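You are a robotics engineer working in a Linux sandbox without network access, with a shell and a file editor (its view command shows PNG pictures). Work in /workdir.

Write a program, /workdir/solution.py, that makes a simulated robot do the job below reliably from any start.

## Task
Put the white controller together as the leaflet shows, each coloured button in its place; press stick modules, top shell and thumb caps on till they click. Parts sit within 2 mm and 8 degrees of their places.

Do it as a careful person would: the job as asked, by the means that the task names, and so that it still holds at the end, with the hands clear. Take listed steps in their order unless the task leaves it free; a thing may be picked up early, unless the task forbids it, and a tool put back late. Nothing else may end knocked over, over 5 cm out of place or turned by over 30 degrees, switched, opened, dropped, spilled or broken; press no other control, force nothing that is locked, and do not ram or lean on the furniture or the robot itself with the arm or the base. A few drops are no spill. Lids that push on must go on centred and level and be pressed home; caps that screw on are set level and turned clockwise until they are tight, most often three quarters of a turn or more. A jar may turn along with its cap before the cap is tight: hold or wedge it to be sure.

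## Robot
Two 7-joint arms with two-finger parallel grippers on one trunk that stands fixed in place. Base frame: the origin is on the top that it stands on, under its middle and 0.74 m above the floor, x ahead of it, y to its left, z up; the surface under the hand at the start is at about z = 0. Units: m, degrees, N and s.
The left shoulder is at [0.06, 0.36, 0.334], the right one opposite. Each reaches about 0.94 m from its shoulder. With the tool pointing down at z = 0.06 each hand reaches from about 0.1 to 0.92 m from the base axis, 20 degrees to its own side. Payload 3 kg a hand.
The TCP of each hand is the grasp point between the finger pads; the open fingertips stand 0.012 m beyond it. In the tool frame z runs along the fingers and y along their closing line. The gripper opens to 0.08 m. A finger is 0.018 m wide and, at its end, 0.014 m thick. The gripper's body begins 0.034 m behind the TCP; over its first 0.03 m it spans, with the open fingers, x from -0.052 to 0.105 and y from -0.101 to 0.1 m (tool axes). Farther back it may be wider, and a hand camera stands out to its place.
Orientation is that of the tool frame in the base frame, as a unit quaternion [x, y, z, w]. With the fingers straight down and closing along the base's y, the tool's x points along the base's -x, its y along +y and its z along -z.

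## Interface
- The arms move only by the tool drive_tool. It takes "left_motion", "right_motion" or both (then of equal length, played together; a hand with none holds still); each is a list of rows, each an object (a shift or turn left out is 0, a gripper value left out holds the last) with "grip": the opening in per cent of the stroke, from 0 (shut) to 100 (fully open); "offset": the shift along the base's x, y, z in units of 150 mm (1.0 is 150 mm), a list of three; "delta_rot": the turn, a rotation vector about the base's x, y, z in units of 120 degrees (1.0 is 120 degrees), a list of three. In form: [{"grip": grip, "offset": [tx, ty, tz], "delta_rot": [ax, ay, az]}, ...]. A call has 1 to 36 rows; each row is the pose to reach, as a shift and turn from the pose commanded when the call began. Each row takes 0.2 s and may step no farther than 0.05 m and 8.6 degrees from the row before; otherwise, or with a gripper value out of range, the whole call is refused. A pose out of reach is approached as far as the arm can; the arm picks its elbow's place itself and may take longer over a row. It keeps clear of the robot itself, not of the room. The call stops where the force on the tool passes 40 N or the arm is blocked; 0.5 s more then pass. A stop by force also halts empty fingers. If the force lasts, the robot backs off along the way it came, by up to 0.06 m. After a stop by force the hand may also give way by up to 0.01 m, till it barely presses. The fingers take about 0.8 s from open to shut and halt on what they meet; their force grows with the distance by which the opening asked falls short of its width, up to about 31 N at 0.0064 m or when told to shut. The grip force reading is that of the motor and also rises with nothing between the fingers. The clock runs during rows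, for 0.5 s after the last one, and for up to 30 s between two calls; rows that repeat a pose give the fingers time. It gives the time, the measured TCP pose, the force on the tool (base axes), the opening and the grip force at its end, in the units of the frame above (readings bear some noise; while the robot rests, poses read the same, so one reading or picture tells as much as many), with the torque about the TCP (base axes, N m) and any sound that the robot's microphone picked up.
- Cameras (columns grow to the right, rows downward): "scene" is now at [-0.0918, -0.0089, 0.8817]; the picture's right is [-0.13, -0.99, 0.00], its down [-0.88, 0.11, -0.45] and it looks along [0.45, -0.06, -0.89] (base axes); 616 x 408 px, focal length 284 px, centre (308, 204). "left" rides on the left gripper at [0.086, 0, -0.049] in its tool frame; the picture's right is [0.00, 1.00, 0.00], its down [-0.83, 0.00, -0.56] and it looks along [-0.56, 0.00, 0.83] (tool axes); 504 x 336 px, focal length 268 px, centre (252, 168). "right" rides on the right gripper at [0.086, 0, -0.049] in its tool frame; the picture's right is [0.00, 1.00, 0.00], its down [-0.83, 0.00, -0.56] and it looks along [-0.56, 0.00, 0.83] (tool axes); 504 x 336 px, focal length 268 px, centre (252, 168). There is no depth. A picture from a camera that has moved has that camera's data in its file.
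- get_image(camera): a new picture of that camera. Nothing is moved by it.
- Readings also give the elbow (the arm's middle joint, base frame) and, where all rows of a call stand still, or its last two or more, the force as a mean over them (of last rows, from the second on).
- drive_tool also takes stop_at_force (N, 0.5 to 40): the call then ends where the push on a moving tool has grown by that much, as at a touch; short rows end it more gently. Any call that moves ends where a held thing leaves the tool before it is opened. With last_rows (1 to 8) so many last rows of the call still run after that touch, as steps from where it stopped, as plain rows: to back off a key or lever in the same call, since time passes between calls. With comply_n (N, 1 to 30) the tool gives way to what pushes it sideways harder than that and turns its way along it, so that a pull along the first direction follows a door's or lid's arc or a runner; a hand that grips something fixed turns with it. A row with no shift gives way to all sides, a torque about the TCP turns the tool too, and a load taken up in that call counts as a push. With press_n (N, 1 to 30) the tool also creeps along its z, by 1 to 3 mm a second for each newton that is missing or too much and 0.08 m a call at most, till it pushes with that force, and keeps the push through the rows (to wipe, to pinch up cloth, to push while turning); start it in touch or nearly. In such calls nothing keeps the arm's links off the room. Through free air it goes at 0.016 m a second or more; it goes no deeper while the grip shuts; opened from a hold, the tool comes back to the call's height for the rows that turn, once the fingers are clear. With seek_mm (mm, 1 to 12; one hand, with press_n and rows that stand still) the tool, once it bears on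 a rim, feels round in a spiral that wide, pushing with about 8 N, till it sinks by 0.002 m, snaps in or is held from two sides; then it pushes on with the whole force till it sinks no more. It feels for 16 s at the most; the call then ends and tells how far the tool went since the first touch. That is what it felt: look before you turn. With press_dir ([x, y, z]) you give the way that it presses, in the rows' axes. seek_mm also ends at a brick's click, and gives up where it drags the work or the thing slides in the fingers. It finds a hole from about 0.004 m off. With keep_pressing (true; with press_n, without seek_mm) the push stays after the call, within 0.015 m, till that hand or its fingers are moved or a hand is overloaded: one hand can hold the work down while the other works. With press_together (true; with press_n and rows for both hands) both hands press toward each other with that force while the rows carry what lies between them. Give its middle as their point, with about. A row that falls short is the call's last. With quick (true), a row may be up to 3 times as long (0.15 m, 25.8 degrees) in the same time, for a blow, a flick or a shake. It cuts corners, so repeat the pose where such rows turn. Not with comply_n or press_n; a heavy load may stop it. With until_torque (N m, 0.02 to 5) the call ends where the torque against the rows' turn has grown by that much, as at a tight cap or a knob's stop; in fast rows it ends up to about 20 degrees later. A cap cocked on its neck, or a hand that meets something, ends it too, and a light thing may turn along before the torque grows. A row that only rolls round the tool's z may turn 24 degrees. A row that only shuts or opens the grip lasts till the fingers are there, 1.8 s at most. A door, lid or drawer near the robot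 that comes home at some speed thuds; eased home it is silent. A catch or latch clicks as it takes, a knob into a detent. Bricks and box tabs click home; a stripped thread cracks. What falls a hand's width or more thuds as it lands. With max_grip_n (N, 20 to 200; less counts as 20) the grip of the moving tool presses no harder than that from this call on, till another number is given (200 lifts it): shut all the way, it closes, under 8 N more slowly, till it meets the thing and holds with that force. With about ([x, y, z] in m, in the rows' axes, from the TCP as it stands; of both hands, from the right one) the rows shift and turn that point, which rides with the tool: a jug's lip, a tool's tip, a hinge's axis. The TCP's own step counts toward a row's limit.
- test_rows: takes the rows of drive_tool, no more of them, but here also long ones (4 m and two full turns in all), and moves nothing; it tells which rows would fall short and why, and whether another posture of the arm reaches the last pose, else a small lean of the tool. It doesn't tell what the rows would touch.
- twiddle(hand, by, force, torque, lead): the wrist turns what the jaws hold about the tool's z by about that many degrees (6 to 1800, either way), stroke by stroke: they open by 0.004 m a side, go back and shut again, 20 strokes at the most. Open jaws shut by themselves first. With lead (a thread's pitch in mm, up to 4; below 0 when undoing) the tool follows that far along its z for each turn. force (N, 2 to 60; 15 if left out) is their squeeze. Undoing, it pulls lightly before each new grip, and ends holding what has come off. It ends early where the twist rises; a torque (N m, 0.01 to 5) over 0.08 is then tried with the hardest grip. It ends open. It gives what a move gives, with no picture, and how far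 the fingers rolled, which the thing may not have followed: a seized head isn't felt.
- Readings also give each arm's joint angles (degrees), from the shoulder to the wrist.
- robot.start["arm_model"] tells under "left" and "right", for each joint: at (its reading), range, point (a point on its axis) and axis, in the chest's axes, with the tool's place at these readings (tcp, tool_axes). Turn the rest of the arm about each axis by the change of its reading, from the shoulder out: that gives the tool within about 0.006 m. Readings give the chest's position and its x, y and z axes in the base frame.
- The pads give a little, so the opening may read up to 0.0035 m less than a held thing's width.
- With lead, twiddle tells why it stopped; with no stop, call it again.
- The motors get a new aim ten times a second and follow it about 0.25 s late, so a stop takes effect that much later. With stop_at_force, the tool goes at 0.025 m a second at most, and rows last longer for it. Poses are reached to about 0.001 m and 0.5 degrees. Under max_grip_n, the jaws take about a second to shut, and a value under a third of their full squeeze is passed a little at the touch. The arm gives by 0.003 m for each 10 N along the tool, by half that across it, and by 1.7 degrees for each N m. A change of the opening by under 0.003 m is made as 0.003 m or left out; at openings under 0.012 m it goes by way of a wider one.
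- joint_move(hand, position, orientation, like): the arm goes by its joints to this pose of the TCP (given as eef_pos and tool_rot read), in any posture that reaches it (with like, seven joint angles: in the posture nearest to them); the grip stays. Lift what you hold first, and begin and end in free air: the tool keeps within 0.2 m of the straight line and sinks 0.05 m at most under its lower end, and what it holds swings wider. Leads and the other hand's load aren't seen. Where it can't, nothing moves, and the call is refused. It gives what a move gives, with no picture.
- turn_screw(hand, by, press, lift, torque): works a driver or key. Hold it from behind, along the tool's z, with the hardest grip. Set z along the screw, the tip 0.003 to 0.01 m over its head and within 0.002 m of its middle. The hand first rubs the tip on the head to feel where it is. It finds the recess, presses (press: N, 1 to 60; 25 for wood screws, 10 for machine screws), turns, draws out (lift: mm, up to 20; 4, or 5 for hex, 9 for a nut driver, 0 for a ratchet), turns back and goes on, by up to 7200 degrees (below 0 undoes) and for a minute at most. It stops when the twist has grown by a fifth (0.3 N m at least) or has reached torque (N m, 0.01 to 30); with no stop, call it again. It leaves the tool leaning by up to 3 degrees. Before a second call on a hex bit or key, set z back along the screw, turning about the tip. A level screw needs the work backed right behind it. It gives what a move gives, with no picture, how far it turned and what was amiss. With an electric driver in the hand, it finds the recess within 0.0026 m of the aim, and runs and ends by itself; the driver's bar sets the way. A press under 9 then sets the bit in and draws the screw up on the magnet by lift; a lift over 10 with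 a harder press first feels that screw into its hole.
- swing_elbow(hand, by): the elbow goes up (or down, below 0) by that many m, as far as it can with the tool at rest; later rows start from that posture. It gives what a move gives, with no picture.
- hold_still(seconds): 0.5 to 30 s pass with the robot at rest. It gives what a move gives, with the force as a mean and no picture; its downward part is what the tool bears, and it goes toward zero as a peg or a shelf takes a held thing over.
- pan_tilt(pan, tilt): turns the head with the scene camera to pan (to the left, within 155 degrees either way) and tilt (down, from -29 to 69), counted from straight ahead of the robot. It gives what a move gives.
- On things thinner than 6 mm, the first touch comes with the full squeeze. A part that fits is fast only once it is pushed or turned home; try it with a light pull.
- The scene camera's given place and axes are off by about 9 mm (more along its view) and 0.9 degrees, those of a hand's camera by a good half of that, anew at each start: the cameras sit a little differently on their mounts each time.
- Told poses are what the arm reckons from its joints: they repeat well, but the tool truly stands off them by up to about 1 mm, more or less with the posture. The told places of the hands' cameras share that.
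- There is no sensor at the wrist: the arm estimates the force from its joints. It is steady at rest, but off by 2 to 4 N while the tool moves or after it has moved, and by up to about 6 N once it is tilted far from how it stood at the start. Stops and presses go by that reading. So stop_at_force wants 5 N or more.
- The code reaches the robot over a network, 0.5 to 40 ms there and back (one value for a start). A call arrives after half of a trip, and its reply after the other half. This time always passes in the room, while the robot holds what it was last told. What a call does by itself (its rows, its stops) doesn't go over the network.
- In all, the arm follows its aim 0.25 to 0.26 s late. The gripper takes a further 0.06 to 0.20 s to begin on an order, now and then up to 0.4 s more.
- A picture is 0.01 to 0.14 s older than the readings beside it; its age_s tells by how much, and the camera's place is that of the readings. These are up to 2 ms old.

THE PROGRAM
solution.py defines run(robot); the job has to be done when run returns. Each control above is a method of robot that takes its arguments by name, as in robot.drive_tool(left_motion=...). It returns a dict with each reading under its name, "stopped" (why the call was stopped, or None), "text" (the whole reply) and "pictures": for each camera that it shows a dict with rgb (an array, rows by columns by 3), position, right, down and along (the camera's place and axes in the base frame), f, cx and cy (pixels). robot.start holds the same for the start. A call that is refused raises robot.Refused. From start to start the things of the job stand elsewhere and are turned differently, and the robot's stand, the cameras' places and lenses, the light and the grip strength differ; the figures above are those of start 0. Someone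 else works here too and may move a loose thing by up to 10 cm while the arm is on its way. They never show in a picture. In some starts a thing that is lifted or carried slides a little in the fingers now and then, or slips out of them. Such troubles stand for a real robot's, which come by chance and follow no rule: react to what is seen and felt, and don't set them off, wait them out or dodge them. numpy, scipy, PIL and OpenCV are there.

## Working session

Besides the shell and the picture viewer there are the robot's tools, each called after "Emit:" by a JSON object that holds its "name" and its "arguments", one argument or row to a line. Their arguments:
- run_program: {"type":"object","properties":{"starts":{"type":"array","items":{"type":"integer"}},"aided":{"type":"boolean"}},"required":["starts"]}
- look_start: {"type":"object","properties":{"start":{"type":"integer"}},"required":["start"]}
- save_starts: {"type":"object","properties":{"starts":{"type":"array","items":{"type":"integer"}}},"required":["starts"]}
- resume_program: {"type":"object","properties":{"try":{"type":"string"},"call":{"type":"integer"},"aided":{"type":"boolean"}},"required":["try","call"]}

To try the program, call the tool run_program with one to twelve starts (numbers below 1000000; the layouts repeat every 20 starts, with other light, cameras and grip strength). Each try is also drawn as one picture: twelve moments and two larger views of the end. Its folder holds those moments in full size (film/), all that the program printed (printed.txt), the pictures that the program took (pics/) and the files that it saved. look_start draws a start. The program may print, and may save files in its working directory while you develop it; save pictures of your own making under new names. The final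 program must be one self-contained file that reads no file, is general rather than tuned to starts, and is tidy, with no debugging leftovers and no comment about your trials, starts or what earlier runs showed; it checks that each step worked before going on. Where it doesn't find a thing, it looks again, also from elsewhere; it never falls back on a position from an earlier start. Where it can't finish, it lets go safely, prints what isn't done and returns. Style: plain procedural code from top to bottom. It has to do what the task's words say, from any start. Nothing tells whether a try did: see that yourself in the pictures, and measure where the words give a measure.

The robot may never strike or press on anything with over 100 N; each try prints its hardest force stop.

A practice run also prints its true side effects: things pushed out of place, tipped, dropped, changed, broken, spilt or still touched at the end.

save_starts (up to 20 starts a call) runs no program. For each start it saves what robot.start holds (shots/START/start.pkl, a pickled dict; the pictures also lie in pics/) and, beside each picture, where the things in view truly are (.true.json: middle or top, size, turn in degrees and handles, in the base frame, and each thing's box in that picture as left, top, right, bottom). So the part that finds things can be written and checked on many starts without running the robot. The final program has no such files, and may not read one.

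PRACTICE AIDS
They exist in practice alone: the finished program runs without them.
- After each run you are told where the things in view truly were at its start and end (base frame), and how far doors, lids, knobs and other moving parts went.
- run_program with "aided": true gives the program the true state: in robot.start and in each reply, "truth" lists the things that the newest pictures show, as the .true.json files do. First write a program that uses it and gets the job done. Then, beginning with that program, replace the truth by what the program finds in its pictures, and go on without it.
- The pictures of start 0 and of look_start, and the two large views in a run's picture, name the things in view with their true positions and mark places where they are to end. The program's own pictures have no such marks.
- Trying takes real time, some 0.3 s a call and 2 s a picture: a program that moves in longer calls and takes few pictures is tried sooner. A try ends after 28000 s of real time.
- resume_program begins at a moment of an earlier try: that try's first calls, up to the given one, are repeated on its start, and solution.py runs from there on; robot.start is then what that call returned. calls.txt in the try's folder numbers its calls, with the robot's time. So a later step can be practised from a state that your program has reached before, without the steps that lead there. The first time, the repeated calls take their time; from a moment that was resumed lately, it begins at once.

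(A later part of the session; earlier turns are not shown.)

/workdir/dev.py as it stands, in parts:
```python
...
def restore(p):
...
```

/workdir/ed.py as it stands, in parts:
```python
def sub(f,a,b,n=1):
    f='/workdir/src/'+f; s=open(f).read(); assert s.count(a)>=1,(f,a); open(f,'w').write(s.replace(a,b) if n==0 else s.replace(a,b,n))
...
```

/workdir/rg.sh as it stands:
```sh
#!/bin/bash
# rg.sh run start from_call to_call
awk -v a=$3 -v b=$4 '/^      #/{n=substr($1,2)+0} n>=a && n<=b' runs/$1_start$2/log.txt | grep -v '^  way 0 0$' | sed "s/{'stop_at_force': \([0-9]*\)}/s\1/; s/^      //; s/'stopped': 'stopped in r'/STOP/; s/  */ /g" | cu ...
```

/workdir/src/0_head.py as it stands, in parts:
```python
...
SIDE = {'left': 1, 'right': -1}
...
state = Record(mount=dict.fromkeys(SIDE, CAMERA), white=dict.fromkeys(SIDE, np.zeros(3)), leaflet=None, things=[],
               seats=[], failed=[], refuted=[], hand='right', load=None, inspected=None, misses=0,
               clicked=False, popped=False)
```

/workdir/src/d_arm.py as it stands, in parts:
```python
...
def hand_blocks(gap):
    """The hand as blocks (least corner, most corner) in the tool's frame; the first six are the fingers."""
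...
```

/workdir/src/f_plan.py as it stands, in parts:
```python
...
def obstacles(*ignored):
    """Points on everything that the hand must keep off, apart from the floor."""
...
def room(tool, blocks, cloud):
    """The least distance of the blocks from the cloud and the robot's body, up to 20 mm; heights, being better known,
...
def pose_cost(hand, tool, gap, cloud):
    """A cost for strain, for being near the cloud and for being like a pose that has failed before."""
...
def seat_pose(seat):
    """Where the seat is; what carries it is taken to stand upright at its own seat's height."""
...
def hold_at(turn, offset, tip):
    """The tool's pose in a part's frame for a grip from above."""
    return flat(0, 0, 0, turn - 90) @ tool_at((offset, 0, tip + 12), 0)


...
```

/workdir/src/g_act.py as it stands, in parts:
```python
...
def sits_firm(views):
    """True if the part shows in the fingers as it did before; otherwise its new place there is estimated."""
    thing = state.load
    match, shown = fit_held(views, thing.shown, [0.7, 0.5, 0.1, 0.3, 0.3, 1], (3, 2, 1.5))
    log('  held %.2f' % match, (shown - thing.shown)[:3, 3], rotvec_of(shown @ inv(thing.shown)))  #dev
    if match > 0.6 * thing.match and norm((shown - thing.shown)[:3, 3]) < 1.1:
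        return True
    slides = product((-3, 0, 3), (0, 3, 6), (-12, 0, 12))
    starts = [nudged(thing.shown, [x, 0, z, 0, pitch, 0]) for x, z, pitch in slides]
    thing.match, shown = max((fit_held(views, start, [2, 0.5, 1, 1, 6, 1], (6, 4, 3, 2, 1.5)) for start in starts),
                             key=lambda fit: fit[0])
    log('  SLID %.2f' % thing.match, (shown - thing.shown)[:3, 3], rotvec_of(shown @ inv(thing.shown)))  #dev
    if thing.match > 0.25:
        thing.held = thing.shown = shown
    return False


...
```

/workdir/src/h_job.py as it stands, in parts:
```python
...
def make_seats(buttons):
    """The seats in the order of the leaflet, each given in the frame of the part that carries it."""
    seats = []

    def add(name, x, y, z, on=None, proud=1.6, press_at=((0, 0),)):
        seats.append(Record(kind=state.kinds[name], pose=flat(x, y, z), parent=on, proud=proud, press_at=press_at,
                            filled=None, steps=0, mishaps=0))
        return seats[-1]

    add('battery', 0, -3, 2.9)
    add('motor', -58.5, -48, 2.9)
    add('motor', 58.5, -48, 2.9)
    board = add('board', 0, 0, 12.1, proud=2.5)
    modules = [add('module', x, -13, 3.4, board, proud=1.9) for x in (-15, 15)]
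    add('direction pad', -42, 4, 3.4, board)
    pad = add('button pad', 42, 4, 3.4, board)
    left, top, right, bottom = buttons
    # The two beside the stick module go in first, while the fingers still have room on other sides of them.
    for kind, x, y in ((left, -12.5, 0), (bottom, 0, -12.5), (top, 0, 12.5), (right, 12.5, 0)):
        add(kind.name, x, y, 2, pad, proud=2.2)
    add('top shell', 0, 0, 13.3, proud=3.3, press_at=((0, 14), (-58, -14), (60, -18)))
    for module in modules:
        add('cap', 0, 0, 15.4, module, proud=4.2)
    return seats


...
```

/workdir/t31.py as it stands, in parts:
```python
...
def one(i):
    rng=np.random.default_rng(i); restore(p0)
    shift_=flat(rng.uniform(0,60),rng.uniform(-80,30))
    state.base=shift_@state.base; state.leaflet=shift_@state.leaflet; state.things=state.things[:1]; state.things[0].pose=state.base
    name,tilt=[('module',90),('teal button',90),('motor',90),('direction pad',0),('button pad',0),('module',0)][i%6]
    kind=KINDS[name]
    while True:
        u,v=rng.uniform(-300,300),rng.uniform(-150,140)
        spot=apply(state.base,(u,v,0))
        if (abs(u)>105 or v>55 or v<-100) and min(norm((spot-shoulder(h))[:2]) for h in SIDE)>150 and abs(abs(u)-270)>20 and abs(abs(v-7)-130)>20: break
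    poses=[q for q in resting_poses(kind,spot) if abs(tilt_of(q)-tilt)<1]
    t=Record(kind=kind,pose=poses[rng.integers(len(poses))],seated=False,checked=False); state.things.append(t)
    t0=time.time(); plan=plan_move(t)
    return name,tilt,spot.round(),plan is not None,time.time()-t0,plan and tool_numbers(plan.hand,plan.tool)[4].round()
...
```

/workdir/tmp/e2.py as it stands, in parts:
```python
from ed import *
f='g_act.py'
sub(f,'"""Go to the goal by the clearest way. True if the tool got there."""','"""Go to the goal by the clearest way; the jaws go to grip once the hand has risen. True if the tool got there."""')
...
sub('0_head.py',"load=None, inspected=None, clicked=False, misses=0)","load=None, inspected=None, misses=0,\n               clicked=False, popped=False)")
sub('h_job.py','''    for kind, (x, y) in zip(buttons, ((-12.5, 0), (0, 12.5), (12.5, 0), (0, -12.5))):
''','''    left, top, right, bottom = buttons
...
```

```bash
cd /workdir; cat > t48.py <<'EOF'
import sys; from dev import *
for run,s in (('035',75),('035',78),('035',61)):
    P=P_(run,s); p=[p for p in P if p['name']=='hover' and any(n=='teal button' and h is not None for n,_,_,h in p['things'])][0]
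    restore(p); state.load=None
    for seat in state.seats[8:12]:
        k=seat.kind; t=[t for t in state.things if t.kind is k][0]; cloud=obstacles(t)
        for hand in SIDE:
            res=sorted((pose_cost(hand,seat_pose(seat)@hold_at(t,o,tip),14,cloud)+k.tips.index(tip),t,o,tip,room(seat_pose(seat)@hold_at(t,o,tip),hand_blocks(14),cloud)) for t,_,_ in k.grips for o in k.offsets for tip in k.tips)
            print(s,k.name,hand,np.round(res[0],1),np.round(res[1],1))
        t.pose=seat_pose(seat); t.seated=True; seat.filled=t
EOF
python t48.py
```

```text
75 teal button left [  1.7 150.    3.5   7.    7.7] [  1.7 135.    3.5   7.    7.5]
75 teal button right [  1.7 330.   -3.5   7.    7.7] [  1.7 315.   -3.5   7.    7.5]
75 orange button left [ 2.2 75.   3.5  7.   5.5] [ 2.4 60.   3.5  7.   4.7]
75 orange button right [  2.3 255.   -3.5   7.    5.5] [  2.6 240.   -3.5   7.    4.7]
75 yellow button left [  1.6 135.    3.5   7.    7.7] [  1.6 150.    3.5   7.    7.4]
75 yellow button right [  1.7 315.   -3.5   7.    7.7] [  1.7 330.   -3.5   7.    7.4]
75 purple button left [ 4.3 90.   3.5  7.   2.5] [ 5.3 90.   3.5 10.   2.5]
75 purple button right [  4.5 270.   -3.5   7.    2.5] [  5.5 270.   -3.5  10.    2.5]
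78 teal button left [  1.9 135.    3.5   7.    7.7] [  1.9 150.    3.5   7.    7.7]
78 teal button right [  1.9 315.   -3.5   7.    7.7] [  1.9 330.   -3.5   7.    7.7]
78 orange button left [ 2.4 75.   3.5  7.   5.5] [ 2.6 60.   3.5  7.   4.9]
78 orange button right [  2.7 255.   -3.5   7.    5.5] [  2.9 240.   -3.5   7.    4.9]
78 yellow button left [  1.7 135.    3.5   7.    7.7] [  1.8 150.    3.5   7.    7.4]
78 yellow button right [  1.9 315.   -3.5   7.    7.7] [  2.  330.   -3.5   7.    7.4]
78 purple button left [ 4.4 90.   3.5  7.   2.5] [ 5.4 90.   3.5 10.   2.5]
78 purple button right [  4.9 270.   -3.5   7.    2.5] [  5.9 270.   -3.5  10.    2.5]
61 teal button left [  1.4 150.    3.5   7.    7.8] [  1.5 135.    3.5   7.    7.6]
61 teal button right [  2.7 330.   -3.5   7.    7.8] [  2.7 315.   -3.5   7.    7.6]
61 orange button left [ 2.  75.   3.5  7.   5.5] [ 2.3 60.   3.5  7.   4.7]
61 orange button right [  4.2 255.   -3.5   7.    5.5] [  4.5 240.   -3.5   7.    4.7]
61 yellow button left [  1.4 135.    3.5   7.    7.7] [  1.5 150.    3.5   7.    7.4]
61 yellow button right [  2.7 315.   -3.5   7.    7.7] [  2.7 330.   -3.5   7.    7.4]
61 purple button left [ 4.1 90.   3.5  7.   2.5] [ 5.1 90.   3.5 10.   2.5]
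61 purple button right [  6.2 270.   -3.5   7.    2.5] [  7.2 270.   -3.5  10.    2.5]
```

```bash
cd /workdir; sed -i 's/for seat in state.seats\[8:12\]:/for seat in [state.seats[k] for k in (8,9,11,10)]:/' t48.py; python t48.py | grep "purple\|yellow"; cat > t49.py <<'EOF'
import sys; from dev import *
# clearance of all seats, as planned
for run,s in (('035',75),('035',78),('035',61)):
    P=P_(run,s); p=[p for p in P if p['name']=='hover' and any(n=='battery' and h is not None for n,_,_,h in p['things'])][0]
    restore(p); state.load=None
    for seat in state.seats:
        k=seat.kind; t=[t for t in state.things if t.kind is k and not t.seated][0]; cloud=obstacles(t); out=[]
        for hand in SIDE:
            res=sorted((pose_cost(hand,seat_pose(seat)@hold_at(t,o,tip),w+5,cloud)+k.tips.index(tip),t,o,tip,room(seat_pose(seat)@hold_at(t,o,tip),hand_blocks(w+5),cloud)) for t,w,_ in k.grips for o in k.offsets for tip in k.tips)
            out.append(np.round(res[0],1))
        print(s,k.name,*out)
        t.pose=seat_pose(seat); t.seated=True; seat.filled=t
    break
EOF
python t49.py
```

```text
75 purple button left [  1.6 135.    3.5   7.    7.7] [  1.6 120.    3.5   7.    7.3]
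75 purple button right [  1.8 315.   -3.5   7.    7.7] [  1.8 300.   -3.5   7.    7.3]
75 yellow button left [ 4.2  0.  -3.5  7.   2.6] [  4.3 180.    3.5   7.    2.6]
75 yellow button right [ 4.3  0.  -3.5  7.   2.6] [  4.3 180.    3.5   7.    2.6]
78 purple button left [  1.7 135.    3.5   7.    7.7] [  1.8 120.    3.5   7.    7.3]
78 purple button right [  2.2 315.   -3.5   7.    7.7] [  2.2 300.   -3.5   7.    7.3]
78 yellow button left [ 4.4  0.  -3.5  7.   2.6] [  4.5 180.    3.5   7.    2.6]
78 yellow button right [ 4.5  0.  -3.5  7.   2.6] [  4.6 180.    3.5   7.    2.6]
61 purple button left [  1.4 135.    3.5   7.    7.7] [  1.5 120.    3.5   7.    7.3]
61 purple button right [  3.4 315.   -3.5   7.    7.7] [  3.5 300.   -3.5   7.    7.3]
61 yellow button left [ 4.   0.  -3.5  7.   2.6] [  4.2 180.    3.5   7.    2.6]
61 yellow button right [  5.2 180.    3.5   7.    2.6] [ 5.3  0.  -3.5  7.   2.6]
75 battery [ 5.4  0.  -4.   4.   2.1] [ 5.1  0.  -4.   4.   2.1]
75 motor [  5.2 135.    3.   11.    3.9] [  2.8 255.    3.   11.    3.9]
75 motor [  3.  120.    3.   11.    3.9] [  3.5 240.    3.   11.    3.9]
75 board [ 8.8 90.  26.   0.9  1.2] [  8.6 270.   26.    0.9   1.2]
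75 module [ 2.6 90.   3.   6.  11.4] [  2.1 270.   -3.    6.   11.4]
75 module [ 2.6 90.  -3.   6.   9.7] [  2.4 270.    3.    6.    9.7]
75 direction pad [ 2.3 90.  -3.   6.   7.5] [  1.5 270.    3.    6.    7.5]
75 button pad [ 3.4 90.   3.   3.   4.8] [  3.5 270.    3.    3.    4.8]
75 teal button [  1.6 150.    3.5   7.    7.8] [  1.6 330.   -3.5   7.    7.8]
75 orange button [ 2.2 75.   3.5  7.   5.5] [  2.3 255.   -3.5   7.    5.5]
75 yellow button [  1.6 135.    3.5   7.    7.7] [  1.7 315.   -3.5   7.    7.7]
75 purple button [ 4.3 90.   3.5  7.   2.5] [  4.5 270.   -3.5   7.    2.5]
75 top shell [ 1.5 90.  14.   6.   9.6] [  1.3 270.   14.    6.    9.6]
75 cap [ 1.7 90.   2.   6.  10.1] [  1.2 270.    0.    6.   10.1]
75 cap [  1.5 120.    2.    6.    9.5] [  1.4 300.   -2.    6.    9.5]
```

```bash
cd /workdir; python - <<'EOF'
from ed import *
sub('h_job.py',"(bottom, 0, -12.5), (top, 0, 12.5), (right, 12.5, 0)):","(bottom, 0, -12.5), (right, 12.5, 0), (top, 0, 12.5)):")
EOF
cat > exp/pop.py <<'EOF'
def experiment():
    state.popped = True
EOF
python resume.py 035 75 440 exp/pop.py
```

```text
resume at call 440 check
```

Emit:
{"name": "resume_program", "arguments": {
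  "try": "035_start75",
  "call": 440,
  "aided": true
}}

```text
start 75: the program ran to its end; ended at 968 s after 158 calls; force stops 0; side effects: none; picture: runs/036_start75/film.png
truly, at the start (base frame, m): rumble motor middle [0.395, 0.025, 0.019], turned 106.0 degrees; rumble motor middle [0.441, -0.096, 0.019], turned 33.0 degrees; controller battery middle [0.423, 0.082, 0.011], turned -136.0 degrees; controller board middle [0.296, 0.232, 0.011], turned -81.0 degrees; button pad middle [0.236, -0.208, 0.01], turned 77.0 degrees; orange button middle [0.484, 0.015, 0.005], turned -92.0 degrees; direction pad middle [0.437, -0.3, 0.009], turned 66.0 degrees; stick module middle [0.328, -0.087, 0.015], turned 63.0 degrees; stick module middle [0.313, -0.15, 0.018], turned -90.0 degrees; top shell middle [0.398, 0.21, 0.016], turned -90.0 degrees; thumb cap middle [0.257, -0.1, 0.014], turned -90.0 degrees; thumb cap middle [0.27, -0.141, 0.014], turned -96.0 degrees; controller leaflet middle [0.614, 0.026, 0.133], turned -90.0 degrees; seal tester power switch middle [0.855, -0.156, 0.198], turned to -12.0 degrees (shut -12.0, open 12.0); seal tester lid middle [0.95, -0.291, 0.282], turned to -0.0 degrees (shut 0.0, open 100.0); work tray middle [0.345, 0.03, 0.008], turned -90.0 degrees
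truly, at the end (base frame, m): controller board middle [0.339, 0.03, 0.022], turned -90.0 degrees; teal button middle [0.343, 0.0, 0.033], turned -153.0 degrees; direction pad middle [0.342, 0.072, 0.032], turned 90.0 degrees; stick module middle [0.326, 0.015, 0.034], turned 91.0 degrees; stick module middle [0.326, 0.045, 0.034], turned -90.0 degrees; top shell middle [0.316, 0.03, 0.029], turned -90.0 degrees; thumb cap middle [0.326, 0.045, 0.046], turned -90.0 degrees; thumb cap middle [0.326, 0.015, 0.046], turned 143.0 degrees; seal tester lid middle [0.95, -0.291, 0.282], turned to -0.0 degrees (shut 0.0, open 100.0); seal tester middle [0.95, -0.296, 0.197], turned -180.0 degrees
truly, parts that move: seal tester power switch turns from -12 (shut) to 12 (open) degrees: -12 at the start, -12 to -12 on the way, -12 at the end; seal tester lid turns from 0 (shut) to 100 (open) degrees: -0 at the start, -0 to -0 on the way, -0 at the end
```

```bash
cd /workdir; grep -v "^  way" runs/036_start75/log.txt | sed "s/{'stop_at_force': \([0-9]*\)}/s\1/; s/^      //; s/'stopped': 'stopped in r'/STOP/; s/  */ /g" | cut -c1-170 | head -50; grep -h "heard" runs/036_start75/log.txt | cut -c1-30,150-260
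```

```text
STEP orange button t=704
 LIES IN
#441 l drive [321.2 -50.1 90. ] err [ 0.7 -0.1 0.4] F [-0.3, 0.4, 0.6] gap 59.9 [ 74 17 -16 140 11 25 -55] 
#443 l drive s10 [330.9 -10.9 61.4] err [ 0.6 0.3 -0.2] F [-0.6, -0.4, 0.2] gap 59.9 [ 72 19 -15 144 15 19 -62] 
 assembly 0.61 [ 0.07 0.94 -0.31] 0.02
 carrier button pad 0.54 [-0.73 0.8 0.43] -1.11
 CHECK orange button 0.64 [ 0.04 -0.32 -0.63] [-0.5 0.55 1.26] False 0.64 0.50
 PRESS AGAIN
#445 l drive [330.9 -10.9 64.9] err [0.6 0.3 0.3] F [0.4, -0.1, -0.3] gap 59.9 [ 72 18 -16 144 15 19 -61] 
#446 l drive [325.6 45.9 68.8] err [-0. -0.1 0.2] F [1.2, 1.6, -0.6] gap 0.0 [ 72 13 -19 153 16 15 -51] 
#447 l drive s8 [326.4 45.7 57.4] err [ 0.8 -0.3 4.8] F [-0.1, 1.1, 0.8] gap 0.0 [ 71 15 -17 152 19 14 -53] {STOP}
#448 l drive s24 [326.6 45.3 57.4] err [ 0.2 -0.4 11. ] F [0.2, 1.0, 3.5] gap 0.0 [ 70 15 -17 152 18 14 -53] {STOP}
#449 l drive s33 [326.6 45.6 57.3] err [ 0. 0.3 13.9] F [-0.3, 1.2, 5.4] gap 0.0 [ 70 15 -16 152 19 14 -53] {STOP}
#450 l drive [325.7 46. 68.5] err [-0.9 0.4 -0.8] F [0.4, 1.1, -0.5] gap 0.0 [ 71 13 -18 153 16 15 -51] 
#451 l drive [325.3 16.6 68.2] err [-0.6 0.6 -0.4] F [0.0, 0.4, -0.4] gap 0.0 [ 73 15 -18 149 15 17 -48] 
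#452 l drive s8 [326. 15.3 58.6] err [ 0.1 -0.7 6. ] F [-0.7, 0.0, 0.7] gap 0.0 [ 72 17 -16 148 16 16 -49] {STOP}
#453 l drive s24 [326.2 15.7 57.3] err [0.2 0.4 9.7] F [1.1, 0.5, 2.9] gap 0.0 [ 71 17 -16 148 16 16 -49] {STOP, 'heard': 'snap'}
#454 l drive [325.8 16.6 68.4] err [-0.4 0.9 -0.9] F [0.4, 0.7, -0.2] gap 0.0 [ 72 15 -17 149 14 17 -47] 
STEP top shell t=735
#455 l drive [325.2 16.7 99.4] err [-1. 1. -0.2] F [0.6, -0.1, 0.1] gap 0.0 [ 75 9 -21 150 8 22 -43] 
#456 l drive [325.4 16.7 99. ] err [-0.8 1. -0.6] F [1.2, 0.0, -0.1] gap 79.5 [ 74 10 -20 150 9 22 -44] 
#457 l swing [321.9 31.3 105.3] err [ 0.3 0.3 -0.1] F [0.2, -0.2, -0.8] gap 79.5 [ 53 6 -1 152 0 21 51] 
#458 l drive [321.9 31.3 105.2] err [ 0.3 0.3 -0.2] F [0.0, -0.3, -0.8] gap 79.5 [ 53 6 -1 152 0 21 51] 
#460 l drive [325.8 -7.2 96.2] err [ 0.2 0. -0. ] F [0.1, -0.2, 0.6] gap 79.5 [ 52 21 8 127 -20 60 -16] 
#462 l drive [329. 30.9 105.5] err [-0.4 -0.8 0.1] F [0.7, 0.8, 0.4] gap 79.5 [ 29 7 20 152 -6 22 -115] 
 assembly 0.60 [-0.1 0.06 -0.3 ] -0.28
 in place motor 0.54 0.84 [-0.58 0.69 0.02] 1.8
 in place motor 0.50 0.83 [ 0.1 -0.14 0.2 ] 1.9
 in place direction pad 0.50 0.97 [ 0.68 0.74 -0.6 ] 1.2
 in place teal button 0.54 0.85 [-0.22 0.51 -0.75] 3.0
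 in place orange button 0.57 0.77 [-0.13 1.22 -0.04] 3.1
 in place purple button 0.58 0.91 [-0.5 0.57 -0.03] 1.8
 in place yellow button 0.56 0.82 [-0.92 0.16 1.05] 0.7
 plan top shell left direct [420. 210.64 25.09 0. 0. 0. -90.23] 68
#464 l drive [419.3 171.1 73.1] err [-0.5 0.5 -0.3] F [0.5, 0.9, 0.0] gap 67.5 [ 25 10 3 154 -2 15 -61] 
#466 l drive s10 [419.9 210.7 45.5] err [-0.1 0.1 0.1] F [-0.2, 0.6, 0.9] gap 67.5 [ 21 15 1 156 -2 9 -66] 
 seen top shell [397.78 210.9 16.24] moved [0.28 0.17 0. ] tilt 0.0 yaw -90 score 0.78
 plan top shell left direct [420.27 210.77 25.09 0. 0. 0. -90.27] 68
#468 l drive [419.8 210.6 45.5] err [-0.5 -0.2 0.1] F [-0.1, 0.7, 1.0] gap 67.5 [ 21 15 1 156 -2 9 -66] 
#469 l drive s8 [420.9 210.6 30.2] err [ 0.6 -0.2 0.1] F [1.1, 1.0, 0.2] gap 67.5 [ 21 18 1 155 -2 7 -66] 
#470 l drive s8 [420.3 210.6 30. ] err [ 0.7 -0.3 0. ] F [0.8, 0.7, 0.6] gap 67.5 [ 21 18 1 155 -2 7 -66] 
#471 l drive s8 [419.9 210.7 24.8] err [ 0.3 -0.2 -0.2] F [1.3, 1.0, 0.1] gap 67.5 [ 21 19 1 155 -2 6 -66] 
#472 l drive [420. 210.8 24.9] err [ 0.4 -0.1 -0.1] F [1.0, 0.9, 0.4] gap 57.7 [ 21 19 1 155 -2 6 -66] 
 taken 0.77 [-0.23 0.08 -0.14] gap 57.7
#474 l drive [419.5 210.9 34.8] err [-0.1 -0. -0.2] F [1.0, 0.6, -1.2] gap 57.7 [ 21 17 1 156 -2 7 -66] 
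#475 l drive [338.1 -9.1 86. ] err [-0.3 -0.1 -0.1] F [0.5, 0.4, 0.4] gap 57.7 [ 44 14 8 144 -5 22 -34] 
#477 l drive s10 [338.7 31. 58.2] err [ 0.2 -0. 0.1] F [0.1, 1.0, 0.3] gap 57.7 [ 42 16 6 149 -7 15 -36] 
 held 0.71 [ 0.08 0.01 -0.03] [0.01 0.05 0. ]
#479 l drive s8 [338.7 31.2 47.1] err [ 0.2 0.2 -0.5] F [1.6, 0.8, 0.3] gap 57.7 [ 43 18 6 149 -7 13 -35] 
#479 l above [338.7 31.2 47.1] err [ 0.2 0.2 -0.5] F [1.6, 0.8, 0.3] gap 57.7 [ 43 18 6 149 -7 13 -35] 
      #453 l drive {'stop_at_ftopped in r', 'heard': 'snap'}
      #482 l drive {'stop_at_f': 'stopped in r', 'heard': 'snap'}
      #502 l drive {'stop_at_f': 'stopped in r', 'heard': 'snap'}
      #592 l drive {'stop_at_f: 'stopped in r', 'heard': 'snap'}
```

```bash
cd /workdir; ./rg.sh 036 75 505 595 | grep -v "^ way\|swing\|^ found" | grep -v "^#[0-9]* [lr] drive \[" | cut -c1-170 | head -70
```

```text
#508 l drive s10 [ 269. -141.7 40.7] err [-0.5 0. -0.8] F [0.9, 1.2, 0.4] gap 28.6 [ 59 30 7 127 -9 24 -17] 
 seen cap [ 271.1 -140.34 14.29] moved [1.64 1.38 0. ] tilt 0.0 yaw -0 score 0.61
 plan cap left direct [ 271.07 -140.36 25.09 0. 0. 0. -90.07] 29
#511 l drive s8 [ 270.8 -140.1 29.8] err [-0.3 0.3 -0.3] F [1.5, 0.7, 0.5] gap 28.6 [ 59 32 7 127 -9 23 -16] 
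#512 l drive s8 [ 270.9 -140.1 24.2] err [-0.2 0.3 -0.9] F [1.3, 0.3, 0.5] gap 28.6 [ 60 32 7 126 -9 22 -16] 
 taken 0.56 [ 0.78 -1.13 -0.01] gap 13.4
#518 l drive s10 [325.9 16.5 73.2] err [-0. 0.4 -0.9] F [0.1, -0.4, 0.5] gap 17.9 [ 47 13 5 149 -4 17 -20] 
 assembly 0.72 [ 0.39 -0.29 -0.21] -0.22
 held 0.52 [0.01 0.67 0.01] [0.09 0.06 0.01]
#520 l drive s8 [325.8 16.7 63.4] err [-0.3 0.7 -0.2] F [0.3, 1.1, 0.3] gap 17.9 [ 47 15 4 149 -4 16 -20] 
#521 l drive s8 [325.8 15.5 63.5] err [-0.6 0.3 -0.3] F [0.1, 0.9, -0.1] gap 17.9 [ 47 15 4 149 -4 16 -20] 
#522 l drive s8 [325.7 15.7 63.4] err [-0.9 0.2 -0.5] F [0.0, 0.9, -0.2] gap 17.9 [ 47 15 4 149 -4 16 -20] 
#523 l drive s8 [326.8 16.8 63.3] err [-0.1 1.1 -0.7] F [0.2, 1.0, 0.5] gap 17.9 [ 47 15 4 149 -4 16 -20] 
#523 l above [326.8 16.8 63.3] err [ 0.7 0.8 -0.3] F [0.2, 1.0, 0.5] gap 17.9 [ 47 15 4 149 -4 16 -20] 
#524 l drive s8 [326.6 16.1 61.5] err [-0.3 0.4 8.7] F [0.4, 1.1, 1.8] gap 17.9 [ 47 16 4 149 -4 16 -20] {STOP}
#524 l touch [326.6 16.1 61.5] err [0.5 0.1 6.4] F [0.4, 1.1, 1.8] gap 17.9 [ 47 16 4 149 -4 16 -20] {STOP}
 held 0.68 [0. 1.22 0. ] [-0. 0.02 -0.02]
 SLID 0.77 [-0.88 1.22 0.87] [-0.11 0.89 -0. ]
 put down [ 279.59 -150.21 25.06 0. -0.94 0. -210. ] tilt 0.10033850874061866
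 held 0.74 [-0.04 0.07 0.02] [-0.01 0.05 -0.02]
#530 l drive s7 [ 279.7 -149.8 25. ] err [ 0.1 0.4 -0.3] F [0.6, 0.5, -0.1] gap 17.9 [ 46 35 19 122 -24 26 -127] 
 assembly 0.73 [-1.14 -0.09 -0.19] 0.47
 assembly 0.83 [ 0.19 -0.43 0.63] 0.60
 plan cap left direct [ 278.36 -150.72 25.09 0. 0. 0. -75.05] 29
#575 l drive s10 [ 278.3 -150.6 41.3] err [-0.1 0.1 -0.2] F [0.6, 1.1, 1.0] gap 29.1 [ 65 31 2 124 -2 25 -6] 
 seen cap [ 279.91 -149.72 14.29] moved [1.55 1. 0. ] tilt 0.0 yaw -1 score 0.66
 plan cap left direct [ 279.91 -149.81 25.09 0. 0. 0. -77.57] 29
#578 l drive s8 [ 279.9 -149.7 29.8] err [-0. 0.1 -0.3] F [0.4, 0.2, 0.5] gap 29.1 [ 64 32 2 124 -3 24 -9] 
#579 l drive s8 [ 279.7 -149.9 25.3] err [-0.2 -0.1 0.2] F [0.2, 0.2, 1.5] gap 29.1 [ 64 33 2 124 -3 23 -9] 
 taken 0.53 [0.65 1.13 0.01] gap 13.7
#585 l drive s10 [326. 15.2 75. ] err [ 0.2 -0. -0.2] F [1.2, 0.8, 0.2] gap 17.9 [ 54 13 -2 149 1 18 -23] 
 assembly 0.72 [ 0.87 0.42 -0.1 ] -0.83
 held 0.57 [ 0. -0.91 -0. ] [0.02 0.01 0.02]
#587 l drive s8 [325.8 15.2 64.9] err [-0.4 -0.4 0.2] F [0.1, 1.3, 0.9] gap 17.9 [ 54 15 -1 149 1 16 -23] 
#588 l drive s8 [327. 16.3 65. ] err [0.5 0.4 0.5] F [0.5, 0.8, 0.5] gap 17.9 [ 54 15 -1 149 1 16 -23] 
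#589 l drive s8 [325.8 15.3 63.8] err [-0.2 -0.1 -0.5] F [0.9, 0.7, 0.2] gap 17.9 [ 54 15 -1 149 1 16 -23] 
#590 l drive s8 [325.9 15.1 64.8] err [-0.3 -0.5 -0.1] F [0.6, 0.3, -0.5] gap 17.9 [ 54 15 -1 149 1 16 -23] 
#590 l above [325.9 15.1 64.8] err [-0.3 -0.5 0.1] F [0.6, 0.3, -0.5] gap 17.9 [ 54 15 -1 149 1 16 -23] 
#591 l drive s8 [326.1 15.3 58.8] err [-0.1 -0.3 5.5] F [0.4, 1.2, 1.3] gap 17.9 [ 54 16 -1 149 1 15 -23] {STOP}
#591 l touch [326.1 15.3 58.8] err [-0.1 -0.3 2.6] F [0.4, 1.2, 1.3] gap 17.9 [ 54 16 -1 149 1 15 -23] {STOP}
#592 l drive s18 [326.4 15.1 57.5] err [ 0.3 -0.2 7.7] F [0.4, 0.8, 1.1] gap 17.9 [ 54 16 -1 148 1 15 -23] {STOP, 'heard': 'snap'}
```

```bash
cd /workdir; python - <<'EOF'
from ed import *
sub('g_act.py',"norm((shown - thing.shown)[:3, 3]) < 1.1","norm((shown - thing.shown)[[0, 2], 3]) < 1.1")
EOF
grep -h "SLID" -B1 runs/03[15]_start*/log.txt | grep -v "^--" | cut -c1-120; cat exp/drop.py; ./mk.sh
```

```text
  held 0.30 [-0.01 -0.01  0.01] [0.02 0.   0.08]
  SLID 0.54 [-0.02 -0.05  2.09] [0.2  0.73 0.04]
  held 0.59 [-0.17  1.09  0.02] [ 0.1   0.02 -0.03]
  SLID 0.67 [-1.08  1.12  0.79] [ 0.48  0.37 -0.01]
  held 0.29 [ 0.88 -0.03  0.03] [-0.04 -0.01  0.16]
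  SLID 0.58 [0.92 0.08 1.93] [-0.35  0.27  0.14]
  held 0.65 [ 1.47 -0.14  0.04] [-0.01  0.02  0.  ]
  SLID 0.75 [ 0.47 -0.1   1.06] [0.55 1.26 0.01]
  held 0.63 [ 0.07  1.23 -0.01] [ 0.03  0.15 -0.03]
  SLID 0.64 [ 0.63  1.27 -0.31] [-0.04  0.81 -0.03]
  held 0.63 [ 1.1  -0.2   0.04] [-0.   -0.06 -0.11]
  SLID 0.80 [ 2.02 -0.17 -0.6 ] [-0.02 -3.57 -0.17]
  held 0.50 [-0.19 -0.   -0.  ] [-0.    0.    0.03]
  SLID 0.96 [-3.41  0.03  2.58] [-0.06  0.69  0.05]
  held 0.18 [0.19 0.36 0.01] [-0.01 -0.    0.  ]
  SLID 0.87 [-1.79  0.18  3.54] [-0.08  0.99 -0.  ]
  held 0.61 [0.09 1.15 0.01] [ 0.02  0.29 -0.03]
  SLID 0.64 [ 0.37  1.14 -0.07] [ 0.32  0.94 -0.02]
  held 0.08 [-0.03  0.04  0.08] [ 0.13 -0.25  0.05]
  SLID 0.75 [ 0.35 -0.14  3.93] [ 0.23 -0.07 -0.22]
  held 0.37 [ 0.  -0.1  0. ] [0.01 0.   0.  ]
  SLID 0.79 [2.46 0.2  2.59] [-0.14  2.68 -0.  ]
  held 0.75 [ 1.09 -0.36  0.06] [ 0.02 -0.04  0.01]
  SLID 0.84 [-0.39 -0.32  0.88] [ 0.25  0.01 -0.  ]
_insert = insert
def insert(plan, seat):
    if not hasattr(state, 'rng'): state.rng = np.random.default_rng(int(abs(state.base[1, 3] * 1e6)) % 1000003)
    if not getattr(seat, 'dropped', False):
        seat.dropped = True
        if state.rng.random() < 0.25:
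            hand = plan.hand
            near = frame((0, 0, seat.kind.entry + 12)) @ seat_pose(seat) @ plan.turn @ inv(plan.thing.held)
            a = state.rng.random() * 6.28; r, z = [(0, 0), (12, 12), (25, 20), (40, 28)][state.rng.integers(4)]
            if travel(hand, frame((r * np.cos(a), r * np.sin(a), z)) @ near):
                log('  DROP', seat.kind.name, r, z)
                drive(hand, [state.aim[hand]] * 3, plan.width + 4); drive(hand, [state.aim[hand]] * 3, squeeze_for(plan.width))
                return False
    return _insert(plan, seat)
```

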